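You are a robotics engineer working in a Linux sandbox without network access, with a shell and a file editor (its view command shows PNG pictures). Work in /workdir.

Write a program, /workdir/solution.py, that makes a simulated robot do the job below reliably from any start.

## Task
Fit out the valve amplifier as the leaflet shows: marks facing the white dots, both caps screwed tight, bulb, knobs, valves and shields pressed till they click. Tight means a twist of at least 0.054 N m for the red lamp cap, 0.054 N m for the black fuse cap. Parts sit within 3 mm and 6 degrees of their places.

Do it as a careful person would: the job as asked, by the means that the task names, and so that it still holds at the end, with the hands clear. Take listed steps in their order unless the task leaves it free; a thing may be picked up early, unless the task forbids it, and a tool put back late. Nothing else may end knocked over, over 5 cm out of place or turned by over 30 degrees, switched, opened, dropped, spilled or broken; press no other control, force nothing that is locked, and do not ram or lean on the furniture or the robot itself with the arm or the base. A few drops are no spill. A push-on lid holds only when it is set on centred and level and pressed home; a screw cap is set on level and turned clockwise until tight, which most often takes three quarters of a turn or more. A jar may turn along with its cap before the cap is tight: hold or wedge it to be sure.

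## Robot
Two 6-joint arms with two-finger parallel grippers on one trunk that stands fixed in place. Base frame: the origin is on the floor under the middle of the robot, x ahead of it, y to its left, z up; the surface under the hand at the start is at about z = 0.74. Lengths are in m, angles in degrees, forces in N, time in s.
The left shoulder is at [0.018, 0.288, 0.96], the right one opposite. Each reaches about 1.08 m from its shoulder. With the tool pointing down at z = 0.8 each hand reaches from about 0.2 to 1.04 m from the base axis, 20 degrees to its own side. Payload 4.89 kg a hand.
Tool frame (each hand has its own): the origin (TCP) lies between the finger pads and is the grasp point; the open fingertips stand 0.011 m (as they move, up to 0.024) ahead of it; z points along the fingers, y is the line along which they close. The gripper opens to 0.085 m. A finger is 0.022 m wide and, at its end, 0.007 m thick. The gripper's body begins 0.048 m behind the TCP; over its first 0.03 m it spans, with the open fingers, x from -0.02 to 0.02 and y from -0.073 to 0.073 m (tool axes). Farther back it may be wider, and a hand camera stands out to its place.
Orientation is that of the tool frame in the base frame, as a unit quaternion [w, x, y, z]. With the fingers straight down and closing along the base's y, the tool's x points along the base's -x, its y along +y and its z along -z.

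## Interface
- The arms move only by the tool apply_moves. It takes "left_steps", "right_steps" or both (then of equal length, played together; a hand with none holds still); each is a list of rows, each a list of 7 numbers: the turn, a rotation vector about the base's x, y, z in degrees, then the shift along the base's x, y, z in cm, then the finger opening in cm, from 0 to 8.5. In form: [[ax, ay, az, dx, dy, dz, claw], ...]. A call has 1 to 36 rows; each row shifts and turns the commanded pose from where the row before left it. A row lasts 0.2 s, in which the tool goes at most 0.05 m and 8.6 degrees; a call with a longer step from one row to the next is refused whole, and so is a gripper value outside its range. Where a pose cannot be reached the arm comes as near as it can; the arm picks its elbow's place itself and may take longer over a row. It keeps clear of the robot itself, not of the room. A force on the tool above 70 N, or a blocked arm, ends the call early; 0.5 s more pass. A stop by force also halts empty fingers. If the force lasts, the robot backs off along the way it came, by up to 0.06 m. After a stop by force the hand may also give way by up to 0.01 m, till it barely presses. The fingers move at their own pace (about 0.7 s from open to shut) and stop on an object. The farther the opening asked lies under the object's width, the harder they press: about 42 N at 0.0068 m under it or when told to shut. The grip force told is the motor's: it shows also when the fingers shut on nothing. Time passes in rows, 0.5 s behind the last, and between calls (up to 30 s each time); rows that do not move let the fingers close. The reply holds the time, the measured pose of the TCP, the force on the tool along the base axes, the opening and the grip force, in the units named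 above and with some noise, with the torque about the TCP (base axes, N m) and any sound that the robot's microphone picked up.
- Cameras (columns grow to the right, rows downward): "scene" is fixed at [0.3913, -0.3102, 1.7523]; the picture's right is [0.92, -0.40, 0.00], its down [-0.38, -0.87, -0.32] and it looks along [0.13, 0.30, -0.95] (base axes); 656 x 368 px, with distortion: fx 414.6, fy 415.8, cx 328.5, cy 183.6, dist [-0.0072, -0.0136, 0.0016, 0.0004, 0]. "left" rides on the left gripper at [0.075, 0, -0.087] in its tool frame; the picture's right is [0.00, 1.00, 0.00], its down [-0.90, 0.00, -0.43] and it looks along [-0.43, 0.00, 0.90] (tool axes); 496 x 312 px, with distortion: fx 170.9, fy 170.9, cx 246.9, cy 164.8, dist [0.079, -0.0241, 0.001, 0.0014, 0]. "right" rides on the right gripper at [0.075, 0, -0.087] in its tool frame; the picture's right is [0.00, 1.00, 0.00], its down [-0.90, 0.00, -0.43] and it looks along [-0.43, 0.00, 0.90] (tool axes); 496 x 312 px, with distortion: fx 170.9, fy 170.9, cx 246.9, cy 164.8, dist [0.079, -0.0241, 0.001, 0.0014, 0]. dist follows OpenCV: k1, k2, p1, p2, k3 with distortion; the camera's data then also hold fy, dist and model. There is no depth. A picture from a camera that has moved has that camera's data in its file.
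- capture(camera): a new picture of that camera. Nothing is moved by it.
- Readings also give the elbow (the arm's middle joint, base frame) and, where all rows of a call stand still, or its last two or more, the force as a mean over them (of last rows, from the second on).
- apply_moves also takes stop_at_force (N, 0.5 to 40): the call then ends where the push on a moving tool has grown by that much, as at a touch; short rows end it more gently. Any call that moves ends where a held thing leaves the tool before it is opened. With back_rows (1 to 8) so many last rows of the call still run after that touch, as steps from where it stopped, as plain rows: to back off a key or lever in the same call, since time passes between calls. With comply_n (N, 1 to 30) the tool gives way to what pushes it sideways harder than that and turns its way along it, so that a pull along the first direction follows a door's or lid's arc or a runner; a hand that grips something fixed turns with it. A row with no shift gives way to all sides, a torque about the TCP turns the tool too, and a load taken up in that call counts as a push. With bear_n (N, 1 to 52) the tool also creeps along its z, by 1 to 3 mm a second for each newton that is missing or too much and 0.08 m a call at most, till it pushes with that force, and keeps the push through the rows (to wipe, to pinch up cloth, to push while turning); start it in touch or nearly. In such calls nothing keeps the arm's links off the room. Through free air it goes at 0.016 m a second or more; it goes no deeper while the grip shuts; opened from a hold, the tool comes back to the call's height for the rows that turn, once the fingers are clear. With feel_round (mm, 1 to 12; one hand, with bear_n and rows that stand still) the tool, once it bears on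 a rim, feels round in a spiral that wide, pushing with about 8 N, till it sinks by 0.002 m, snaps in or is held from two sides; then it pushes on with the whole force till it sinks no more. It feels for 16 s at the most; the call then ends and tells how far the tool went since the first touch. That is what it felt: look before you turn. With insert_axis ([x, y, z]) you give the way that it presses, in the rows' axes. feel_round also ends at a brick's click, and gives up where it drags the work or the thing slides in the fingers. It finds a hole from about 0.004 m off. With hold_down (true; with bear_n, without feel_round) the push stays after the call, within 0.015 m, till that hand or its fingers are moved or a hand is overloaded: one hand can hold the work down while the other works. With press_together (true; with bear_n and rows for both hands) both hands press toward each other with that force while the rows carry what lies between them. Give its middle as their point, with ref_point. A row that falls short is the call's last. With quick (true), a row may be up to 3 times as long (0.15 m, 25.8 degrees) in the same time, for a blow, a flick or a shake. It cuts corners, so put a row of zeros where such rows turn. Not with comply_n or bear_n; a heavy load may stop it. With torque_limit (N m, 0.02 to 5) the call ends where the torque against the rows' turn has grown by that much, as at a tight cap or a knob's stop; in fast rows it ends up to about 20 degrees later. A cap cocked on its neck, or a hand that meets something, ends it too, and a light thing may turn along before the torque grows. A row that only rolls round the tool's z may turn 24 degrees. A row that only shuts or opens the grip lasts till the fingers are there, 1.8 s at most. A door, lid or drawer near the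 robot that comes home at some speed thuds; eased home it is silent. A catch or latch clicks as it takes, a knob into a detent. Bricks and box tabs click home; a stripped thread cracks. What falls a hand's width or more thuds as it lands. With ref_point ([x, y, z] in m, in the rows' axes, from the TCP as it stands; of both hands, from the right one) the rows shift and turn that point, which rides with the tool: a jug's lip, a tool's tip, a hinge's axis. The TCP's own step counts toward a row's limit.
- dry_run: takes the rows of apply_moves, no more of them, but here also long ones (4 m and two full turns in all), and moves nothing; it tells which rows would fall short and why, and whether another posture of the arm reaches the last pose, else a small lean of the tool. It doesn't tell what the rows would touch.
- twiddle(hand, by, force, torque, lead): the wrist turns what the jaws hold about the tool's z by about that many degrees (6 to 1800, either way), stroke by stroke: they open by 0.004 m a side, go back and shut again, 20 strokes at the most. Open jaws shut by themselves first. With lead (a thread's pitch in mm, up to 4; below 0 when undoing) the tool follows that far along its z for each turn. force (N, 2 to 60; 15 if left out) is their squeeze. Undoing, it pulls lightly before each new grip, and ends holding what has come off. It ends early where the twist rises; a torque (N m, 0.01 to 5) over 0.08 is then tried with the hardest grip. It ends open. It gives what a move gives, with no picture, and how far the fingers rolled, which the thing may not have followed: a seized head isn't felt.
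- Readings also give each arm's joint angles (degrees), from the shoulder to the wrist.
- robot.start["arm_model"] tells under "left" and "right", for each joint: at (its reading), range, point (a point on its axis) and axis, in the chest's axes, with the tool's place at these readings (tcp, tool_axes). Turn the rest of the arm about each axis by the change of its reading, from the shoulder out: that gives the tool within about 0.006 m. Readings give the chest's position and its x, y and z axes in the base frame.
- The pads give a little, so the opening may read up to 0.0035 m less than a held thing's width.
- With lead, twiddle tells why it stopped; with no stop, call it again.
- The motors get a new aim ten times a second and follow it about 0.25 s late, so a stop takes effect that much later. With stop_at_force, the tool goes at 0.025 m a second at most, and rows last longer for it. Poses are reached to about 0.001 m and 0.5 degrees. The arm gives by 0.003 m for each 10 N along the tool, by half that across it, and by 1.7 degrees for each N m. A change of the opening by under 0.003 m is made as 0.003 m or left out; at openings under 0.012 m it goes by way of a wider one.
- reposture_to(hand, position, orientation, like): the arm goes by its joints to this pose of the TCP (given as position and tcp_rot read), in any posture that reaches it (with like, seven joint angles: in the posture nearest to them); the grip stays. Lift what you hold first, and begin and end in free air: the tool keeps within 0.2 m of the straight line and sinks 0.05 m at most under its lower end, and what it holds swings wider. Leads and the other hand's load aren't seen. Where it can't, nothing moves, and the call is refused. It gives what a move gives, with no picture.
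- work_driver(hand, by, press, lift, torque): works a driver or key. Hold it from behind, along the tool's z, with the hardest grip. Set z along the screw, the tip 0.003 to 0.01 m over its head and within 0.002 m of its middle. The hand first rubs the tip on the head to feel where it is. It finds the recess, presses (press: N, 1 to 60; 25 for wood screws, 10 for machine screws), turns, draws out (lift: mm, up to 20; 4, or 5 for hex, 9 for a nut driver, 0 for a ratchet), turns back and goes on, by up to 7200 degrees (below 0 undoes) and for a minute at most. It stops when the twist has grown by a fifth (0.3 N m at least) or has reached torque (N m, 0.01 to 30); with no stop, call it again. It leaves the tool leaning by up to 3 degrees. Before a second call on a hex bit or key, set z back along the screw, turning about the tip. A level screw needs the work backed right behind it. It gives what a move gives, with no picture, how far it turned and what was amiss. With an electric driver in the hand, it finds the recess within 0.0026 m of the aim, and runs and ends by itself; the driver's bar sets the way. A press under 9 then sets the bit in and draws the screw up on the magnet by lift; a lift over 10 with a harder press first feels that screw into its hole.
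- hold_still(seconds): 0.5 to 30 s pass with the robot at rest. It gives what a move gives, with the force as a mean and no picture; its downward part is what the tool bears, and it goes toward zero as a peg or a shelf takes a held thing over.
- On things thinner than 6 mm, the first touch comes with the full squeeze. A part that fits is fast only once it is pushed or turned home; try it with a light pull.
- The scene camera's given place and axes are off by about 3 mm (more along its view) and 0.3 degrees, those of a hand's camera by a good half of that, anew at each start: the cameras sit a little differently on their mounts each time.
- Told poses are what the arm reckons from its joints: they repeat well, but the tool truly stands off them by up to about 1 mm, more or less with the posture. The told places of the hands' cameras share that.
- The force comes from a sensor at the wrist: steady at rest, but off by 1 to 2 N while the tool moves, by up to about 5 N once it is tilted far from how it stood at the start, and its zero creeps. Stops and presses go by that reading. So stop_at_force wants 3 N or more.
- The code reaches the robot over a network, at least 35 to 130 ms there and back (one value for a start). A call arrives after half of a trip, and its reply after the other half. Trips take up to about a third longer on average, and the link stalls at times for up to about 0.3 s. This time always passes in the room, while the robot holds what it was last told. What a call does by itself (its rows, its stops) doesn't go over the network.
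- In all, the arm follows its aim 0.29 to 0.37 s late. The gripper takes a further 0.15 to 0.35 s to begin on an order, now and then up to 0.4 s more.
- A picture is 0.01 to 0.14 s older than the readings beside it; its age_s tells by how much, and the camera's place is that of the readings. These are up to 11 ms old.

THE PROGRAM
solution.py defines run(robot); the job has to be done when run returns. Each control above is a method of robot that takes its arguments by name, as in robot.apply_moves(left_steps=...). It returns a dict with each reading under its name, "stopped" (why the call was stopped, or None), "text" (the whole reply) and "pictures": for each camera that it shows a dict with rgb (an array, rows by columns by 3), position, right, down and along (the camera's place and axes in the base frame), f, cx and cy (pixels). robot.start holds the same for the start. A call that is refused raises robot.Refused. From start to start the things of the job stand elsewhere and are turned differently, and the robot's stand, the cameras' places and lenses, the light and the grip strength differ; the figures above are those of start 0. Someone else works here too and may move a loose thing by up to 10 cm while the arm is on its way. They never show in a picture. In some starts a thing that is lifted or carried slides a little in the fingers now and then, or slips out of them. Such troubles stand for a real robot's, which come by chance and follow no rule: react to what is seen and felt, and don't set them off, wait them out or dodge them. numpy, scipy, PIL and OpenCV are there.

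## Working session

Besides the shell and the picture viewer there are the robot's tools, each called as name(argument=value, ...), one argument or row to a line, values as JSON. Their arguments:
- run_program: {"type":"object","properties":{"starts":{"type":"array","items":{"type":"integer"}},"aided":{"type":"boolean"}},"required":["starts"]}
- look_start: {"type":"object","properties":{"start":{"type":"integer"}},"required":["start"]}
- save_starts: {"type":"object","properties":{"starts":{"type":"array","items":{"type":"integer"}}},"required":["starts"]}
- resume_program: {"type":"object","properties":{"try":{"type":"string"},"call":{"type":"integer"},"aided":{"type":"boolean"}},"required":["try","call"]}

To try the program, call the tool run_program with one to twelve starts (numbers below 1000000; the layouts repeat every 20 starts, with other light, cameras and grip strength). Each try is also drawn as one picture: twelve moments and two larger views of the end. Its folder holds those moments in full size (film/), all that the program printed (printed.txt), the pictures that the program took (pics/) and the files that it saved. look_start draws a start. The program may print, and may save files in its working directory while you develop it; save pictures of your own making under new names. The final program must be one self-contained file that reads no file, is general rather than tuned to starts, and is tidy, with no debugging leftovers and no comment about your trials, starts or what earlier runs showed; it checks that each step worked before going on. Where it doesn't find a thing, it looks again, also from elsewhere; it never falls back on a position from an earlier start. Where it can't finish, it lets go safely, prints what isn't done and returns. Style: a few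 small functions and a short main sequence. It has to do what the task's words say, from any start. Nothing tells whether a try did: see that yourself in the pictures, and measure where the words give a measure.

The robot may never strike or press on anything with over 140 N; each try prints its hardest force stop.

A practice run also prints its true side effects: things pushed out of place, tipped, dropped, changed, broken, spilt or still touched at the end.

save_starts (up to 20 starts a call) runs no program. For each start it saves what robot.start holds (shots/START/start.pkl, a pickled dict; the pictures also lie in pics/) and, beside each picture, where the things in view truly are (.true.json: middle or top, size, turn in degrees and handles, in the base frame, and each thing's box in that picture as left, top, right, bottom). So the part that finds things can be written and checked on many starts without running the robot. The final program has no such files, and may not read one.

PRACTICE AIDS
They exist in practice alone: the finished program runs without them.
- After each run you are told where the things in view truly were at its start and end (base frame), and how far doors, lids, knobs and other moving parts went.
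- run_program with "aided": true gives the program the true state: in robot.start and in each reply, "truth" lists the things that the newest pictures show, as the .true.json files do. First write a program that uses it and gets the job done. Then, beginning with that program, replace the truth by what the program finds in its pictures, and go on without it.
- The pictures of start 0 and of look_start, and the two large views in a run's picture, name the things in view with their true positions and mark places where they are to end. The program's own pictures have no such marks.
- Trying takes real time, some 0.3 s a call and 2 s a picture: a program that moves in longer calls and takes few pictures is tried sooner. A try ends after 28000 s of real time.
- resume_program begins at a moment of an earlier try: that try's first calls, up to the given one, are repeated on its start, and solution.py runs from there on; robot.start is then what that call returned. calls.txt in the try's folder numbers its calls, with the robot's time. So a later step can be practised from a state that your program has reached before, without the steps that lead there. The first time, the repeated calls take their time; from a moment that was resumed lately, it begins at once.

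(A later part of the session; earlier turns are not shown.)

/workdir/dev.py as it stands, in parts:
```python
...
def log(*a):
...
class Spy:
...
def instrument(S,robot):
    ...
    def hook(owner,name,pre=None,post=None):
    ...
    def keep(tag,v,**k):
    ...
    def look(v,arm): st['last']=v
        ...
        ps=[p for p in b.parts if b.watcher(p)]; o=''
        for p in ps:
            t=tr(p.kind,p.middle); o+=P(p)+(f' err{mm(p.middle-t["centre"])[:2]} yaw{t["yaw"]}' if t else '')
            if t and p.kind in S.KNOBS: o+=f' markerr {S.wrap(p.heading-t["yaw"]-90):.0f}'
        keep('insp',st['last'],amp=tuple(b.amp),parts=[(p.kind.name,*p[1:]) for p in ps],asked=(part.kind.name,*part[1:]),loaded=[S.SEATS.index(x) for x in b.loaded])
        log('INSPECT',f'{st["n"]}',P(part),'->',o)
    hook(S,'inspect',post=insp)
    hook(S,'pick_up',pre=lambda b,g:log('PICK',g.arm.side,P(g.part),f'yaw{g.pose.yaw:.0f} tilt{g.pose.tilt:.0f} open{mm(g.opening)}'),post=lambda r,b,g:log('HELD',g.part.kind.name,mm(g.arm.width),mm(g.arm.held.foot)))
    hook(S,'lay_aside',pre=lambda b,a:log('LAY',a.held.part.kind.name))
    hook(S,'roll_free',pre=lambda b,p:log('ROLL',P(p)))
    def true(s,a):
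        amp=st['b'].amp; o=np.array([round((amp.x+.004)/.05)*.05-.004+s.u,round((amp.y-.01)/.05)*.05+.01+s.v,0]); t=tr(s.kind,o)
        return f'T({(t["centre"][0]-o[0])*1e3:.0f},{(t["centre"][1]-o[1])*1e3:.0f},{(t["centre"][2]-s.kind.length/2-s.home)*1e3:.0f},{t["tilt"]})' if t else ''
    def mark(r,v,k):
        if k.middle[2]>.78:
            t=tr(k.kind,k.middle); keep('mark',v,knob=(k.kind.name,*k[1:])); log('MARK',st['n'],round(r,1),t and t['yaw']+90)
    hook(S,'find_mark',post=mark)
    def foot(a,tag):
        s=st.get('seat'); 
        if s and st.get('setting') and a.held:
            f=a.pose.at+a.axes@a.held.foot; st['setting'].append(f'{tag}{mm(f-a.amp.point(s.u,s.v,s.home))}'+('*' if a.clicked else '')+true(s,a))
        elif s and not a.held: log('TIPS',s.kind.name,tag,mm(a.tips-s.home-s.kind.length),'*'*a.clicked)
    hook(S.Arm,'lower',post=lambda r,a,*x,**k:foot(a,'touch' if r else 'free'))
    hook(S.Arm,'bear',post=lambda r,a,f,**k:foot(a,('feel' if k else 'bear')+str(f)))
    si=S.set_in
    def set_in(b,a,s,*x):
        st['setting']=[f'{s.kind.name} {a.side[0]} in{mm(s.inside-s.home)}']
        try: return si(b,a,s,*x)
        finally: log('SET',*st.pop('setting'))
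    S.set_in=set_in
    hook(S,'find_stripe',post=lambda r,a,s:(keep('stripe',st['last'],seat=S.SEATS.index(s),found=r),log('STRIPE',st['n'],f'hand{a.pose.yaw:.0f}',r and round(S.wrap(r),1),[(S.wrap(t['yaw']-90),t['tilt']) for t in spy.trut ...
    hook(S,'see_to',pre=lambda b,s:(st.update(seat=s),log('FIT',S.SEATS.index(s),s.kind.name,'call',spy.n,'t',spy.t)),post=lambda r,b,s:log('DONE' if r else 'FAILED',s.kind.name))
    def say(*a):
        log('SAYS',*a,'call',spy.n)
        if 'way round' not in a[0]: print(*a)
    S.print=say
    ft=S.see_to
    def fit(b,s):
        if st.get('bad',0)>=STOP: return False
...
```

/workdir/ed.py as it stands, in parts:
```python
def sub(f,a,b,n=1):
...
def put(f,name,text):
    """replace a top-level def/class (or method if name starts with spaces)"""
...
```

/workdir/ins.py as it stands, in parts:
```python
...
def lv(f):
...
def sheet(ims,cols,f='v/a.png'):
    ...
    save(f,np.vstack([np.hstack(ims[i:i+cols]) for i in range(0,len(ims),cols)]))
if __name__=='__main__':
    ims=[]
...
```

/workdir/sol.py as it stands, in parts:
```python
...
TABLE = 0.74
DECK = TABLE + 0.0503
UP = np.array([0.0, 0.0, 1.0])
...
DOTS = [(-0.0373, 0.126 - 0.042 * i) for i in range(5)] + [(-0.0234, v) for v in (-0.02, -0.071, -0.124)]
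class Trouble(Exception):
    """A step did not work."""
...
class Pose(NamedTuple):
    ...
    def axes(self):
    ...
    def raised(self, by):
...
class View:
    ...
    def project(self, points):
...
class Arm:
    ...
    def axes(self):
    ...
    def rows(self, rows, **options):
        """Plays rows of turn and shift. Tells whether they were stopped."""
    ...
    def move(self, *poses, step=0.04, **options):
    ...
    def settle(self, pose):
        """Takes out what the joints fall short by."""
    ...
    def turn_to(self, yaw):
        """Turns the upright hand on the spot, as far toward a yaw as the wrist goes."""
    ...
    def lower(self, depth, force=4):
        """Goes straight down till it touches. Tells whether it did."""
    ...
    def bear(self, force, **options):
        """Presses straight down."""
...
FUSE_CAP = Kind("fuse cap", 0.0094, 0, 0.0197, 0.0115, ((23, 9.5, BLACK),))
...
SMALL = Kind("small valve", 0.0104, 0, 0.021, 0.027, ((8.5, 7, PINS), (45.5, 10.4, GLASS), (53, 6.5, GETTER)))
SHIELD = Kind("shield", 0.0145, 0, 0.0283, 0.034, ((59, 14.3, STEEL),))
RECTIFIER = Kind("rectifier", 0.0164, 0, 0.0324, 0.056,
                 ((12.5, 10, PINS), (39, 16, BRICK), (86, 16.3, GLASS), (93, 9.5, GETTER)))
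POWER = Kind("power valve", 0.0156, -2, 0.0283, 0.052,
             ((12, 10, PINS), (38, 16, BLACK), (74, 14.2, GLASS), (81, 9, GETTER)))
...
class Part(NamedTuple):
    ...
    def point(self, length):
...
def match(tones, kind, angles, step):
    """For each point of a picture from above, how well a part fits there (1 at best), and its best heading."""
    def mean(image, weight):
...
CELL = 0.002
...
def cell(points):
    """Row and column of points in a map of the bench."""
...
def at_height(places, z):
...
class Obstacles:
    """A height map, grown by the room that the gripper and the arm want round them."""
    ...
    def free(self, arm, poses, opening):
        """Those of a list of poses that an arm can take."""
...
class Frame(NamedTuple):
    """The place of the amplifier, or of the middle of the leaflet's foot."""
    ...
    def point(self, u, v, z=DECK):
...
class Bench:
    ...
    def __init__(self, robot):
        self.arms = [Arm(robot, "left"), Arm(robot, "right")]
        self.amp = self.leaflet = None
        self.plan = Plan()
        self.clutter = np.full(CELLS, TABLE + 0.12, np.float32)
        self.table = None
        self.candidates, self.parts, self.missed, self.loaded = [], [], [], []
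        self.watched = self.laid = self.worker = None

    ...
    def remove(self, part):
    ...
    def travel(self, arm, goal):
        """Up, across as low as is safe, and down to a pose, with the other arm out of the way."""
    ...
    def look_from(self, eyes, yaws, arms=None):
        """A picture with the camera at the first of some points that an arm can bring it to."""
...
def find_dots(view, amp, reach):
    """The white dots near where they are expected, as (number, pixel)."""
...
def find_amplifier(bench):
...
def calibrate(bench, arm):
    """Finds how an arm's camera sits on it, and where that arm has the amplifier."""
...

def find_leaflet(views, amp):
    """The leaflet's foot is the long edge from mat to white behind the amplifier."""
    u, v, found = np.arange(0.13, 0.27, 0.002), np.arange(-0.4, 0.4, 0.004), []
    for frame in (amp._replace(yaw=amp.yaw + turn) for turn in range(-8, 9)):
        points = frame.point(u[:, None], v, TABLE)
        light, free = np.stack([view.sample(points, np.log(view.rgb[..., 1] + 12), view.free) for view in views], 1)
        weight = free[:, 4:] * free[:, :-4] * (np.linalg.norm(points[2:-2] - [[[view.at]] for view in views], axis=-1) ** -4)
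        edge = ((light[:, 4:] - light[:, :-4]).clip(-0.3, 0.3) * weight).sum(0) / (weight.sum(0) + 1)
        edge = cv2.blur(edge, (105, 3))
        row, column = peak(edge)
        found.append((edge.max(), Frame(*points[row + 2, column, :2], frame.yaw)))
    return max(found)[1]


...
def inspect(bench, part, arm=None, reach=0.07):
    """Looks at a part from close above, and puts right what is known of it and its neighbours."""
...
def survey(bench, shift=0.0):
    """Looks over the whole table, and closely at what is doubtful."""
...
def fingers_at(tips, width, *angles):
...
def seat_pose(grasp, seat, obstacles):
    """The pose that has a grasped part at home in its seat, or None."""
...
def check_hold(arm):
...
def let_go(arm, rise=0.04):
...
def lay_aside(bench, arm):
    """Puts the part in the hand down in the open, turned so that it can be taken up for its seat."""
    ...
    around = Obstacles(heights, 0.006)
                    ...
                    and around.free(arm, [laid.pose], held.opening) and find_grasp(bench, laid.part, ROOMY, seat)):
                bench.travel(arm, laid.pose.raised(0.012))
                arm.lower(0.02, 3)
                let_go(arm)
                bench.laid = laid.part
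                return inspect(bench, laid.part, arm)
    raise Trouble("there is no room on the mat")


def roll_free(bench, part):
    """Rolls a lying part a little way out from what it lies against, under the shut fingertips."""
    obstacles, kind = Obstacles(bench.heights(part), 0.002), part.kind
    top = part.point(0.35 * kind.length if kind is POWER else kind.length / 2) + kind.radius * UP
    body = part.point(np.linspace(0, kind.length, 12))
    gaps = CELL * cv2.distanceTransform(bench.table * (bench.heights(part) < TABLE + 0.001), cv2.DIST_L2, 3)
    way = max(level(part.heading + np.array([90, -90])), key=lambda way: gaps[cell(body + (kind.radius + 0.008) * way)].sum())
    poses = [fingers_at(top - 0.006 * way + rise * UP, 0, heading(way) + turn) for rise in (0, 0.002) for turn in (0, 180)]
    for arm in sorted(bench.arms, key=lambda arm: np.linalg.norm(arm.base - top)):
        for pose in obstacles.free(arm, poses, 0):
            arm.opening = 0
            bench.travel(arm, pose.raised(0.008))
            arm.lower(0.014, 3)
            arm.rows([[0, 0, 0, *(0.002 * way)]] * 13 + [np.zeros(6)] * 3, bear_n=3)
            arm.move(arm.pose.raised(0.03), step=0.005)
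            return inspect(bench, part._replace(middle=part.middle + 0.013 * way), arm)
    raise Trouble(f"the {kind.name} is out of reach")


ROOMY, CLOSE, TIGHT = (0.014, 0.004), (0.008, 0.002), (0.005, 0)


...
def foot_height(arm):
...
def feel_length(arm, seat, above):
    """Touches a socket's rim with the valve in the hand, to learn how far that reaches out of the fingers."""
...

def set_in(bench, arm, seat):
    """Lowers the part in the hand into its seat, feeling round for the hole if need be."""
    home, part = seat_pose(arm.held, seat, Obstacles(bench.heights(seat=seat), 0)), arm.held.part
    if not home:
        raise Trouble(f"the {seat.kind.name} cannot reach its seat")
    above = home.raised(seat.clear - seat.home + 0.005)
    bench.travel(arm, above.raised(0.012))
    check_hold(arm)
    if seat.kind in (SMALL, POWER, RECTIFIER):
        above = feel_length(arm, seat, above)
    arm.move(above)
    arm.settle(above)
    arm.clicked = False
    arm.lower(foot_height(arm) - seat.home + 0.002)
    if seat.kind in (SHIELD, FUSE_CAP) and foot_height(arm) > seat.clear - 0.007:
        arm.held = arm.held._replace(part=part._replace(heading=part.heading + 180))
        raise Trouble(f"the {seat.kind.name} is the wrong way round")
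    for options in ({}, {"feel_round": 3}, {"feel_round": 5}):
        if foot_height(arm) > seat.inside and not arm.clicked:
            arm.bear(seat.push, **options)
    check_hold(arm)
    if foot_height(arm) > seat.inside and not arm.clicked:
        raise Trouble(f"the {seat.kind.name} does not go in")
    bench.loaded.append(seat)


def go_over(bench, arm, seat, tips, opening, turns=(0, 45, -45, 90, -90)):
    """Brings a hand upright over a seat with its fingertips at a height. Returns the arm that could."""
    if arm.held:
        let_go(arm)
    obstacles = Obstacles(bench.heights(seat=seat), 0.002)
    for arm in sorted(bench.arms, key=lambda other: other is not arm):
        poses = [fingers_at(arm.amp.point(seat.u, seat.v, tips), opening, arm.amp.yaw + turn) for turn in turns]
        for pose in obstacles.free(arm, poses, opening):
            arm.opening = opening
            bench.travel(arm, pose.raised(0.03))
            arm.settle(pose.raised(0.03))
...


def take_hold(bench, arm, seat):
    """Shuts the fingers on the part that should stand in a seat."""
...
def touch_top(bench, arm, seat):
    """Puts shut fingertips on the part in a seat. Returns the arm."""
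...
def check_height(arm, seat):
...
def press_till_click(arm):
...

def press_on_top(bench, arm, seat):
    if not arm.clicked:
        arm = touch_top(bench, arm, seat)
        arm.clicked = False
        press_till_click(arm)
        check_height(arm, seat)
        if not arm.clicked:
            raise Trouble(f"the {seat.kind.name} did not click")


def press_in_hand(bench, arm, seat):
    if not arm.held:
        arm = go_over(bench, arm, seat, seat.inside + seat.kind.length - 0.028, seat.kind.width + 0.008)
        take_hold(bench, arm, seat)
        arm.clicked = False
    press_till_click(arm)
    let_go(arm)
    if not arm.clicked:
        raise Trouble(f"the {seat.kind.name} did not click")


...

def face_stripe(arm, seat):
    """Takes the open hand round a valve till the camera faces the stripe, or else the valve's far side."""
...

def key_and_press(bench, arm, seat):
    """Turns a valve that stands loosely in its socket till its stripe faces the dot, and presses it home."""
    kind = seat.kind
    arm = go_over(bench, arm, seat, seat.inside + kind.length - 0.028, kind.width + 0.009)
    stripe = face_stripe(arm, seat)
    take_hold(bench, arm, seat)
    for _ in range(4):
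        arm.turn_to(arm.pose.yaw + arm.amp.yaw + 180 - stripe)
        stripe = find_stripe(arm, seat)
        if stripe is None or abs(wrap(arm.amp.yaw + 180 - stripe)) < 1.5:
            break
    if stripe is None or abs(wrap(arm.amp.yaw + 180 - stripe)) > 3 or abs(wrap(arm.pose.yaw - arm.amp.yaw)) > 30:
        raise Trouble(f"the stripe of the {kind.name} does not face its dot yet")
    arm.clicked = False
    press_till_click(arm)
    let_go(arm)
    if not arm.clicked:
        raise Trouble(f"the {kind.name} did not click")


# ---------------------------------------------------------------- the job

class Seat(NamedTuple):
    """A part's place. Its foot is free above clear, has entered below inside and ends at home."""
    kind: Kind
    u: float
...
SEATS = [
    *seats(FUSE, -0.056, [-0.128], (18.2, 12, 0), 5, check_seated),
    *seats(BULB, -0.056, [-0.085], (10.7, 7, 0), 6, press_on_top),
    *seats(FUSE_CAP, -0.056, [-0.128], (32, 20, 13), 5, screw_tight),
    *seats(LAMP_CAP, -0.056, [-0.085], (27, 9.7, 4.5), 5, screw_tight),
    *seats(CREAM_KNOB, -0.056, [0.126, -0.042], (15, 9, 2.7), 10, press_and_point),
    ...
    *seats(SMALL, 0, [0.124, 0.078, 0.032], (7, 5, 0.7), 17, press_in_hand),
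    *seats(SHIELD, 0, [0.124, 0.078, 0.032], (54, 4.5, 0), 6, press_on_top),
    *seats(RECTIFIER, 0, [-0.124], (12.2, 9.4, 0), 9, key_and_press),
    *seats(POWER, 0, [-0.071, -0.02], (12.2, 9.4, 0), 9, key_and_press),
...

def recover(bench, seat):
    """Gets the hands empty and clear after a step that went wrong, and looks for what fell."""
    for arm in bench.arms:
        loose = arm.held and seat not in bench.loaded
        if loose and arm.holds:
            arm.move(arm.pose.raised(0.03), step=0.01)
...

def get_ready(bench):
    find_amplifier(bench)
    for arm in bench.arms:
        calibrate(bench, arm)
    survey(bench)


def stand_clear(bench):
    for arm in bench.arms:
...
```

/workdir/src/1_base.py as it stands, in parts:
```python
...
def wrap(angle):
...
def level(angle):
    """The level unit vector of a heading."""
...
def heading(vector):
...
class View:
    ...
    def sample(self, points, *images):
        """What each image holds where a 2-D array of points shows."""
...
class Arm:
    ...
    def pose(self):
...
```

```bash
cd /workdir && cat > st.py <<'EOF'
from ins import *
def unwrap(d):
    v=d['v']; s=SEATS[d['seat']]; foot=at_height(v.pose.at[:2],s.inside-.002)
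    a=heading(v.at-foot)+np.arange(-80,81.)
    P=foot+.016*level(a)+np.linspace(.05,.005,40)[:,None,None]*UP
    rgb=v.sample(P,v.rgb)[0]
    points = foot + 0.016 * level(a) + np.linspace(0.018, 0.035, 12)[:, None, None] * UP
    white = np.median(v.sample(points, np.log(v.rgb.min(-1) + 12))[0], 0)
    ridge = white[16:-16] - np.maximum(white[:-32], white[32:])
    t=[wrap(t['yaw']-90) for t in d['truth'] if 'valve' in t['name'] and np.hypot(*(t['centre']-foot)[:2])<.012]
    return rgb,ridge,a,t
if __name__=='__main__':
    ims=[]
    for f in sorted(glob.glob('runs/020_*/stripe*.pkl')):
        d=lv(f); rgb,r,a,t=unwrap(d)
        rel=wrap(t[0]-a[80]) if t else 999
        if d['found'] is None and abs(rel)>60 and r.max()<.15: continue
        e=wrap(d['found']-t[0]) if t and d['found'] is not None else 999
        im=np.zeros((54,161,3),np.float32); im[14:]=rgb*1.4
        cv2.putText(im,f'{f.split("start")[1].replace("/stripe_0",":")[:-4]} t{rel:.0f} e{e:.0f} r{r.max():.2f}',(1,10),0,.36,(255,255,0),1); ims.append(im)
    print(len(ims)); sheet(ims,8)
EOF
python3 st.py
```

```text
77
```

View /workdir/v/a.png

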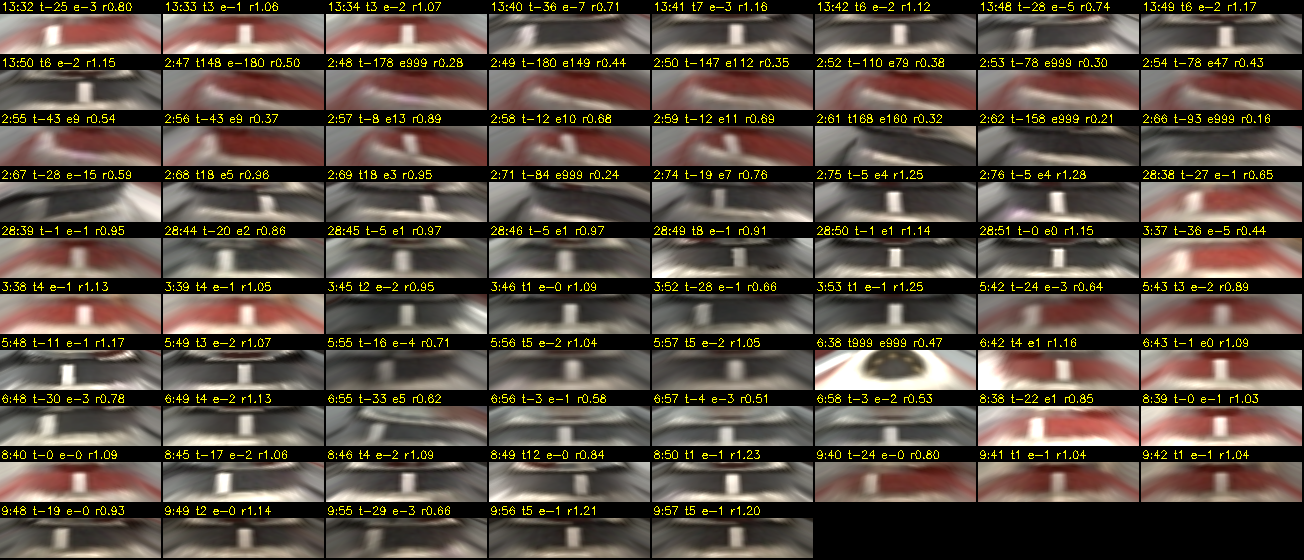

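```bash
cd /workdir && sed -n '/^FIT 11/,/^DONE small/p' runs/020_start2/log.txt | grep -v "^  #" | cut -c1-200; grep -A4 "^ROLL small valve \[0.512" runs/020_start2/log.txt | cut -c1-160; for s in 3 8 5 6 13 28 9; do echo "== $s"; grep "^TWIST\|^MARK" runs/020_start$s/log.txt | sed 's/fingers rolled://; s/| strokes.*//; s/TWIST//; s/MARK [0-9]*/M/' | tr '\n' ';' | cut -c1-400; echo; done; grep -h "^SET" runs/020_*/log.txt | grep feel | cut -c1-200
```

```text
FIT 11 small valve call 461 t 1179.4
INSPECT 31 small valve [0.509 0.191] h71 fit0.60 -> small valve [0.512 0.186] h79 fit0.63 err[ 0.5 -0.4] yaw-9.0
ROLL small valve [0.512 0.186] h79 fit0.63
TIPS small valve touch -85.8 *
INSPECT 32 small valve [0.499 0.188] h79 fit0.63 -> 
SURVEY 7 weak: []
INSPECT 33 small valve [0.419 0.205] h253 fit0.75 -> small valve [0.42  0.207] h73 fit0.78 err[ 0.7 -0. ] yaw-15.0
PICK left small valve [0.42  0.207] h73 fit0.78 yaw73 tilt0 open34.8
HELD small valve 20.4 [13.7 -0.  14.9]
LAY small valve
INSPECT 34 small valve [ 0.446 -0.01 ] h135 fit0.78 -> small valve [ 0.446 -0.01 ] h135 fit0.84 err[0.6 0.2] yaw45.0
PICK left small valve [ 0.446 -0.01 ] h135 fit0.84 yaw135 tilt38 open34.8
HELD small valve 20.4 [23.4 -0.  38.8]
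SET small valve l in4.3 touch[0.9 3.3 8.2]*T(2,3,7,1) touch[0.2 0.2 6.2]T(2,0,6,1) bear17[0.3 0.1 6.2]T(1,0,7,2) feel17[-2.7 -4.5 -0.5]*T(-2,-4,0,2)
DONE small valve
ROLL small valve [0.512 0.186] h79 fit0.63
  #465 L 6  t 1200.5 [0.5179, 0.1847, 0.7951] F [-1.1, -0.6, -0.6] w 0.0 26.0 
  #466 L 14 {'stop_at_force': 3} t 1204.1 [0.518, 0.1843, 0.7825] F [-1.4, -0.4, -0.2] w 0.0 26.9 row14 FSTOP
TIPS small valve touch -85.8 *
  #467 L 16 {'bear_n': 3} t 1208.0 [0.4922, 0.1893, 0.7826] F [0.7, -1.1, 3.1] w 0.0 27.2 
== 3
 0.07  1040.0 ; 0.07  19.0 ; 0.07  1.0 ; 0.1  1.0 ; 0.07  1030.0 ; 0.07  29.0 ; 0.07  1.0 ; 0.1  1.0 ;M 0.7 1.0;M -0.4 -1.0;M 0.5 1.0;M 0.6 1.0;M -0.2 0.0;

== 8
 0.07  1023.0 ; 0.07  0.0 ; 0.1  0.0 ; 0.07  1020.0 ; 0.07  38.0 ; 0.07  0.0 ; 0.1  1.0 ;M 0.7 1.0;M 0.1 0.0;M -0.7 -1.0;M -0.7 0.0;M -0.8 -1.0;

== 5
 0.07  1040.0 ; 0.07  28.0 ; 0.07  0.0 ; 0.1  5.0 ; 0.07  1040.0 ; 0.07  27.0 ; 0.07  0.0 ; 0.1  0.0 ;M -1.2 -1.0;M 0.7 0.0;M -0.4 0.0;M 0.6 1.0;M 0.6 1.0;

== 6
 0.07  1030.0 ; 0.07  29.0 ; 0.07  0.0 ; 0.1  1.0 ; 0.07  1026.0 ; 0.07  0.0 ; 0.1  1.0 ;M 0.9 1.0;M -1.0 0.0;M 1.2 0.0;M -0.9 0.0;M 0.4 1.0;

== 13
 0.07  1030.0 ; 0.07  28.0 ; 0.07  0.0 ; 0.1  6.0 ; 0.1  0.0 ; 0.07  1030.0 ; 0.07  28.0 ; 0.07  0.0 ; 0.1  1.0 ;M 0.2 0.0;M -2.1 -1.0;M -0.0 1.0;M -0.7 0.0;M 0.7 1.0;

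== 28
 0.07  1026.0 ; 0.07  1.0 ; 0.1  1.0 ; 0.07  1020.0 ; 0.07  39.0 ; 0.07  1.0 ; 0.1  1.0 ;M -0.2 0.0;M -0.7 -1.0;M 0.3 0.0;M 1.1 1.0;M 0.9 1.0;

== 9
 0.07  1040.0 ; 0.07  19.0 ; 0.07  1.0 ; 0.1  1.0 ; 0.07  1030.0 ; 0.07  29.0 ; 0.07  1.0 ; 0.1  1.0 ;M -0.3 0.0;M -0.7 0.0;M -0.1 0.0;M 1.0 1.0;M -0.1 0.0;

SET small valve r in4.3 touch[-0.3  4.7  7.3]*T(-0,5,6,0) touch[0.  0.2 6.1]T(-0,0,6,0) bear17[0.3 0.3 6.1]T(-0,0,6,1) feel17[-1.7 -4.3 -0.9]*T(-2,-4,0,0)
SET small valve l in4.3 touch[0.9 3.3 8.2]*T(2,3,7,1) touch[0.2 0.2 6.2]T(2,0,6,1) bear17[0.3 0.1 6.2]T(1,0,7,2) feel17[-2.7 -4.5 -0.5]*T(-2,-4,0,2)
SET shield l in4.5 touch[-0.9 -0.5 24.6]T(-0,0,26,1) bear6[-1.1 -1.  21.4]T(-1,-1,23,1) feel6[-2.5 -4.1 -0.8]T(-3,-4,1,0)
SET shield l in4.5 touch[-0.9 -0.6 45.2]T(-2,0,47,6) bear6[-0.8 -0.3 41.5]T(-2,0,44,7) feel6[-2.3 -4.5 -1. ]T(-4,-5,1,5)
SET shield l in4.5 touch[-0.2 -1.9  4.9]T(-3,-1,8,3) bear6[-0.1 -1.8  4.9]T(-3,-1,8,3) feel6[ 0.3 -4.  -1.7]T(-3,-5,1,3)
SET rectifier r in9.4 touch[-0.1  4.8  8.2]T(-1,5,13,0) touch[-0.2 -0.  12.2]T(-0,0,13,1) bear9[-0.1  0.1 12.2]T(-0,0,13,1) feel9[ 2.2 -4.3  7.1]T(1,-3,7,2)
SET power valve l in9.4 touch[ 0.8  4.4 11.9]*T(-0,4,13,0) touch[ 0.2  0.1 12.2]T(-1,-0,13,0) bear9[ 0.1  0.  12.3]T(-0,-0,13,0) feel9[ 1.3 -4.   7. ]T(1,-3,7,2)
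SET power valve l in9.4 touch[ 1.1  3.4 10.3]*T(1,4,13,0) touch[-0.1  0.4 12.2]T(-1,0,13,1) bear9[ 0.   0.4 12.2]T(-1,0,12,1) feel9[ 0.8 -4.7  6.9]T(-0,-4,7,1)
SET power valve l in9.4 touch[ 1.   4.1 11.2]T(1,4,13,0) touch[ 0.3 -0.3 10.3]T(0,-0,11,0) bear9[ 0.5 -0.5  9.6]T(0,-0,10,0) feel9[-2.9  0.5  5.2]T(-3,-0,6,5)
```

```bash
cd /workdir && cat > sets.py <<'EOF'
import re,sys,glob,collections
D=collections.defaultdict(list)
for f in sorted(glob.glob(f'runs/{sys.argv[1]}_*/log.txt')):
    for l in open(f):
        m=re.match(r'SET (.*) [lr] in[\d.]+(.*)',l)
        if m:
            D[m[1]].append('>'.join(f"{t[0]}{float(v.split()[2]):.0f}{c}" for t,v,c in re.findall(r'(\w+)\[([^\]]*)\](\*?)',m[2])[(m[1] in('small valve','rectifier','power valve')):]))
for k,v in D.items(): print(k,dict(collections.Counter(v)))
EOF
python3 sets.py 020; grep -h "^TIPS.*\*" runs/020_*/log.txt | awk '{print $2,$(NF-2)}' | sort | uniq -c; grep -c "^PICK" runs/020_*/log.txt;  grep -c "^LAY" runs/020_*/log.txt | tr '\n' ' '; grep -c "^SURVEY" runs/020_*/log.txt | tr '\n' ' '
```

```text
fuse {'t-1': 3, 't-0': 4, 'f-0': 1}
bulb {'t5': 1, 't1': 3, 't4': 1, 't2': 1, 't0': 1, 't8>b4': 1}
fuse cap {'t4': 3, 't3': 4, 't18': 1, 't2': 1}
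lamp cap {'t4': 6, 't3': 1, 't2': 1}
cream knob {'t10>b1': 7, 't1': 5, 't11>b2': 1, 't9>b1': 1, 't10>b2': 1, 't12>b2': 1}
black knob {'t1': 15, 't10>b1': 4, 't9>b1': 1, 't7>b1': 1, 't2': 2, 't11>b1': 1}
small valve {'t8>b3': 2, 't6>b3': 10, 't7>b3': 6, 't6>b6>f-1*': 1, 't6>b6>f-0*': 1, 't6>b2': 1, 't6>b4': 1, 't6>b-1*': 1, 't6>b-0*': 1}
shield {'t56': 1, 't-0': 2, 't52': 3, 'f1': 1, 't3': 1, 't47': 1, 't53': 3, 't25>b21>f-1': 1, 't45>b42>f-1': 1, 't55': 1, 't5>b5>f-2': 1, 't51': 4, 't2': 2, 'f-2': 2, 'f-0': 4, 'f-1': 4, 't4': 2, 't50': 1, 't6>b2': 1, 'f0': 1, 't0': 1, 't54': 1, '': 1}
rectifier {'t10>b8': 1, 't12>b12>f7': 1, 't11>b8': 2, 't10>b9': 2, 't11>b9': 2, 't9': 1}
power valve {'t9>b8': 1, 't10>b7': 1, 't12>b12>f7': 2, 't11>b7': 2, 't11>b8': 1, 't9': 1, 't10>b9': 3, 't10>b6': 1, 't11>b9': 1, 't10>b10>f5': 1, 't10>b8': 1, 't9>b9': 1}
      8 bulb bear15
     12 power bear22
      3 power bear30
      1 power bear38
      6 rectifier bear22
      2 rectifier bear30
      4 shield bear15
     20 shield bear22
      2 small touch
runs/020_start13/log.txt:26
runs/020_start2/log.txt:28
runs/020_start28/log.txt:28
runs/020_start3/log.txt:26
runs/020_start5/log.txt:28
runs/020_start6/log.txt:29
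runs/020_start8/log.txt:28
runs/020_start9/log.txt:32
runs/020_start13/log.txt:8 runs/020_start2/log.txt:9 runs/020_start28/log.txt:9 runs/020_start3/log.txt:8 runs/020_start5/log.txt:10 runs/020_start6/log.txt:10 runs/020_start8/log.txt:9 runs/020_start9/log.txt:11 runs/020_start13/log.txt:1 runs/020_start2/log.txt:2 runs/020_start28/log.txt:1 runs/020_start3/log.txt:1 runs/020_start5/log.txt:1 runs/020_start6/log.txt:2 runs/020_start8/log.txt:2 runs/020_start9/log.txt:1 
```

```bash
cd /workdir && cat > st2.py <<'EOF'
from ins import *
import re
def fs(v,foot):
    angles = heading(v.at - foot) + np.arange(-80, 81.0)
    points = foot + 0.016 * level(angles) + np.linspace(0.018, 0.035, 12)[:, None, None] * UP
    white = np.median(v.sample(points, np.log(v.rgb.min(-1) + 12))[0], 0)
    ridge = white[16:-16] - np.maximum(white[:-32], white[32:])
    return np.average(angles[16:-16], weights=(ridge - 0.5 * ridge.max()).clip(0))
E=[]
for r in sorted(glob.glob('runs/020_*')):
    if r.endswith('t2'): continue
    amps={m[0]:Frame(*map(float,m[1].split())) for m in re.findall(r'CAL (\w+) \[([^\]]*)\]',open(r+'/log.txt').read())}
    for f in sorted(glob.glob(r+'/stripe*.pkl')):
        d=lv(f); v=d['v']; s=SEATS[d['seat']]
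        if d['found'] is None or v.opening>.034: continue
        line=[l for l in open(r+'/log.txt') if l.startswith(f"  #{d['call']} ")][0]
        a=amps[line.split()[2]]; S=a.point(s.u,s.v,DECK+.0074); H=at_height(v.pose.at[:2],DECK+.0074)
        t=[wrap(t['yaw']-90) for t in d['truth'] if 'valve' in t['name'] and np.hypot(*(t['centre']-S)[:2])<.012]
        E.append([wrap(fs(v,H+k*(S-H))-t[0]) for k in (0,.5,1)])
E=np.array(E); print(len(E),E.mean(0),E.std(0),np.abs(E).max(0))
EOF
python3 st2.py
```

```text
33 [-1.12973968 -0.93851755 -0.74381595] [1.05179154 0.7401186  0.72072674] [2.8090256  2.26953979 2.27336821]
```

```bash
cd /workdir && cat > /tmp/e.py <<'EOF'
import sys; sys.path.insert(0,'/workdir')
from ed import sub,put
sub('3','''        self.watched = self.laid = self.worker = None''','''        self.worker = self.arms[1]
        self.watched = self.laid = None''')
sub('4','''def find_leaflet(''','''def amplifier_stays(bench):
    """Whether the white dots still show where the amplifier was found."""
    amp = bench.worker.amp
    view = bench.look_from(amp.point(-0.03, 0, DECK + 0.225), amp.yaw + np.array([0, 45, -45]), [bench.worker])
    dots = find_dots(view, amp, 0.006) if view else []
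    gaps = [np.linalg.norm(view.project(amp.point(*DOTS[number])) - pixel) for number, pixel in dots]
    return len(gaps) >= 4 and np.percentile(gaps, 70) < 1


def find_leaflet(''')
s=open('/workdir/src/4_find.py').read()+'''

def get_ready(bench):
    find_amplifier(bench)
    for arm in bench.arms:
        calibrate(bench, arm)
    survey(bench)
'''
open('/workdir/src/4_find.py','w').write(s)
put('6','get_ready','')
sub('5','''                bench.travel(arm, laid.pose.raised(0.012))
                arm.lower(0.02, 3)
                let_go(arm)
                bench.laid = laid.part
                return inspect(bench, laid.part, arm)
''','''                bench.travel(arm, laid.pose.raised(0.04))
                if not arm.move(laid.pose.raised(0.008), step=0.005, stop_at_force=6):
                    arm.lower(0.016, 3)
                let_go(arm)
                bench.laid = laid.part
                return inspect(bench, laid.part, arm)
''')
put('5','roll_free','''
def roll_free(bench, part):
    """Rolls a lying part a little way out from what it lies against, under the shut fingertips."""
    heights, kind = bench.heights(part), part.kind
    obstacles = Obstacles(heights, 0.003)
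    top = part.point(0.35 * kind.length if kind is POWER else kind.length / 2) + kind.radius * UP
    gaps = CELL * cv2.distanceTransform(bench.table * (heights < TABLE + 0.001), cv2.DIST_L2, 3)
    body = part.point(np.linspace(0, kind.length, 12))
    shifts = np.outer([0.004, -0.004, 0.008, -0.008], level(part.heading + 90))
    arms = sorted(bench.arms, key=lambda arm: np.linalg.norm(arm.base - top))
    for shift, arm, turn in product(sorted(shifts, key=lambda shift: -gaps[cell(body + shift)].sum()), arms, (0, 180)):
        start, end = (fingers_at(top + share * shift, 0, heading(shift) + turn) for share in (-0.5, 1.5))
        if part.pitch < 90 and len(obstacles.free(arm, [start, end], 0)) == 2:
            arm.opening = 0
            bench.travel(arm, start.raised(0.008))
            arm.lower(0.014, 3)
            arm.rows([[0, 0, 0, *(shift / 5)]] * 10 + [np.zeros(6)] * 3, bear_n=3)
            arm.move(arm.pose.raised(0.02), step=0.002)
            return inspect(bench, part._replace(middle=part.middle + shift), arm, 0.11)
    raise Trouble(f"the {kind.name} is out of reach")
''')
put('6','set_in','''
def set_in(bench, arm, seat):
    """Lowers the part in the hand into its seat, feeling round for the hole if need be."""
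    home, part, name = seat_pose(arm.held, seat, Obstacles(bench.heights(seat=seat), 0)), arm.held.part, seat.kind.name
    if not home:
        raise Trouble(f"the {name} cannot reach its seat")
    above = home.raised(seat.clear - seat.home + 0.005)
    bench.travel(arm, above.raised(0.02))
    check_hold(arm)
    if arm.move(above, step=0.005, stop_at_force=6):
        raise Trouble(f"the {name} has slid in the fingers")
    if seat.kind in (SMALL, POWER, RECTIFIER):
        above = feel_length(arm, seat, above)
        arm.move(above)
    arm.settle(above)
    arm.clicked = False
    arm.lower(foot_height(arm) - seat.home + 0.002)
    if seat.kind in (SHIELD, FUSE_CAP) and foot_height(arm) > seat.clear - 0.007:
        arm.held = arm.held._replace(part=part._replace(heading=part.heading + 180))
        raise Trouble(f"the {name} is the wrong way round")
    arm.bear(seat.push)
    for spiral in (3, 5):
        if foot_height(arm) > seat.inside and not arm.clicked:
            arm.bear(seat.push, feel_round=spiral)
    check_hold(arm)
    lowest = seat.home - (0.0005 if seat.finish is screw_tight else 0.005)
    if not arm.clicked and not lowest < foot_height(arm) < seat.inside:
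        raise Trouble(f"the {name} does not go in")
    bench.loaded.append(seat)
''')
put('6','press_on_top','''
def press_on_top(bench, arm, seat):
    if not arm.clicked:
        arm = touch_top(bench, arm, seat)
        press_till_click(arm)
        check_height(arm, seat)
        if not arm.clicked:
            raise Trouble(f"the {seat.kind.name} did not click")
''')
put('6','press_in_hand','''
def press_in_hand(bench, arm, seat):
    """Presses home the part in the hand. One that does not click is kept hold of, to be taken out again."""
    if arm.held:
        press_till_click(arm)
        if not arm.clicked:
            bench.loaded.remove(seat)
            raise Trouble(f"the {seat.kind.name} did not click")
        let_go(arm)
''')
sub('6','''    if arm.held:
        press_till_click(arm)
        let_go(arm)
    press_on_top(bench, arm, seat)
''','''    press_in_hand(bench, arm, seat)
''')
sub('6','''        for pose in obstacles.free(arm, poses, opening):
            arm.opening = opening
''','''        for pose in obstacles.free(arm, poses, opening):
            arm.opening, arm.clicked = opening, False
''')
put('6','find_stripe','''
def find_stripe(view, seat):
    """The heading of the white stripe on the base of the valve in a socket, if the camera sees it."""
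    foot = view.arm.amp.point(seat.u, seat.v)
    angles = heading(view.at - foot) + np.arange(-80, 81.0)
    points = foot + 0.016 * level(angles) + np.linspace(0.025, 0.042, 12)[:, None, None] * UP
    white = np.median(view.sample(points, np.log(view.rgb.min(-1) + 12))[0], 0)
    ridge = white[16:-16] - np.maximum(white[:-32], white[32:])
    if ridge.max() < 0.35 or not 15 < ridge.argmax() < len(ridge) - 16:
        return None
    return np.average(angles[16:-16], weights=(ridge - 0.5 * ridge.max()).clip(0))
''')
put('6','face_stripe','''
def seek_stripe(bench, arm, seat):
    """Takes the camera round a valve till it sees the stripe. One that it does not see is taken to be at the back."""
    for side in arm.amp.yaw + np.array([0, 60, 120, -60, -120, 180]):
        eye = arm.amp.point(seat.u, seat.v, DECK + 0.23) - 0.115 * level(side)
        view = bench.look_from(eye, side + np.array([0, 30, -30]), [arm])
        stripe = view and find_stripe(view, seat)
        if stripe is not None:
            return stripe
    return arm.amp.yaw
''')
put('6','key_and_press','''
def key_and_press(bench, arm, seat):
    """Turns a valve that stands loosely in its socket till its stripe faces the dot, and presses it home."""
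    kind = seat.kind
    if arm.held:
        let_go(arm)
    if not amplifier_stays(bench):
        get_ready(bench)
    stripe = seek_stripe(bench, arm, seat)
    turns = stripe + 180 - arm.amp.yaw + np.array([0, 12, -12, 25, -25, 50, -50])
    arm = go_over(bench, arm, seat, seat.home + kind.length - 0.019, kind.width + 0.009, turns)
    take_hold(bench, arm, seat)
    for _ in range(4):
        arm.turn_to(arm.pose.yaw + arm.amp.yaw + 180 - stripe)
        stripe = find_stripe(arm.look(), seat)
        error = 180 if stripe is None else abs(wrap(arm.amp.yaw + 180 - stripe))
        if not 1.5 < error < 180:
            break
    if error > 2.5 or abs(wrap(arm.pose.yaw - arm.amp.yaw)) > 30:
        raise Trouble(f"the stripe of the {kind.name} does not face its dot yet")
    press_till_click(arm)
    let_go(arm)
    if not arm.clicked:
        raise Trouble(f"the {kind.name} did not click")
''')
sub('6','(54, 4.5, 0), 6, press_on_top)','(54, 4.5, 0), 6, press_in_hand)')
sub('6','(12.2, 9.4, 0), 9,','(12.2, 10, 0), 13,',0)
sub('6','''    recover(bench, seat)
    if seat not in bench.loaded:
''','''    recover(bench, seat)
    if not amplifier_stays(bench):
        get_ready(bench)
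    if seat not in bench.loaded:
''')
d='/workdir/dev.py'
sub(d,"post=lambda r,a,s:(keep('stripe',st['last'],seat=S.SEATS.index(s),found=r),log('STRIPE',st['n'],f'hand{a.pose.yaw:.0f}'","post=lambda r,a,s:(keep('stripe',a,seat=S.SEATS.index(s),found=r,amp=tuple(a.arm.amp)),log('STRIPE',st['n'],f'hand{a.pose.yaw:.0f}'")
sub(d,"np.hypot(*(t['centre']-a.pose.at)[:2])<.01]","np.hypot(*(t['centre']-a.arm.amp.point(s.u,s.v))[:2])<.01]")
sub(d,"    hook(S,'lay_aside'","""    def stays(r,b):
        v=st['last']; a=b.worker.amp; log('STAYS',r,np.array([np.linalg.norm(v.project(a.point(*S.DOTS[n]))-p) for n,p in S.find_dots(v,a,.006)]).round(1))
    hook(S,'amplifier_stays',post=stays)
    hook(S,'lay_aside'""")
sub(d,"        elif s and not a.held: log(","        elif s and a.held and tag[:4]=='bear': log('PRESS',s.kind.name,tag,mm(a.pose.at+a.axes@a.held.foot-a.amp.point(s.u,s.v,s.home)),'*'*a.clicked,true(s,a))\n        elif s and not a.held: log(")
EOF
python3 /tmp/e.py && ./mk.sh && python3 -c "import sol" && sed -n '/^def key_and_press/,$p' sol.py | head -120 | tail -62; grep -n "^$" src/6_job.py | awk -F: 'NR>2 && $1==p+1 && p==q+1 {print "3 blanks at",$1} {q=p;p=$1}'
```

```text
    *seats(RECTIFIER, 0, [-0.124], (12.2, 10, 0), 13, key_and_press),
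    *seats(POWER, 0, [-0.071, -0.02], (12.2, 10, 0), 13, key_and_press),
]


def recover(bench, seat):
    """Gets the hands empty and clear after a step that went wrong, and looks for what fell."""
    for arm in bench.arms:
        loose = arm.held and seat not in bench.loaded
        if loose and arm.holds:
            arm.move(arm.pose.raised(0.03), step=0.01)
            lay_aside(bench, arm)
        elif loose:
            part = arm.held.part._replace(middle=arm.pose.at, pitch=arm.held.part.kind.pitch)
            let_go(arm)
            inspect(bench, part, arm, 0.11)
        elif arm.held or arm.width > arm.opening + 0.002:
            let_go(arm)


def attempt(bench, step, *arguments):
    """Tells whether a step went through, and says why if not."""
    try:
        step(bench, *arguments)
        return True
    except (Trouble, bench.arms[0].robot.Refused) as trouble:
        print(f"Trouble: {trouble}")
        return False


def fit(bench, seat, surveys):
    recover(bench, seat)
    if not amplifier_stays(bench):
        get_ready(bench)
    if seat not in bench.loaded:
        bench.worker = fetch(bench, seat, surveys)
        set_in(bench, bench.worker, seat)
    seat.finish(bench, bench.worker, seat)


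def see_to(bench, seat):
    """Fits one part, with several attempts. Tells whether it worked."""
    surveys = [0.1, 0.0]
    done = any(attempt(bench, fit, seat, surveys) for _ in range(8))
    attempt(bench, recover, seat)
    return done


def stand_clear(bench):
    for arm in bench.arms:
        bench.travel(arm, arm.home)


def run(robot):
    bench, undone = Bench(robot), []
    ready = any(attempt(bench, get_ready) for _ in range(3))
    for seat in SEATS:
        covers_undone = any((other.u, other.v) == (seat.u, seat.v) for other in undone)
        if not ready or covers_undone or not see_to(bench, seat):
            undone.append(seat)
    attempt(bench, stand_clear)
    print("Not done: " + ", ".join(seat.kind.name for seat in undone) if undone else "The amplifier is fitted out.")
```

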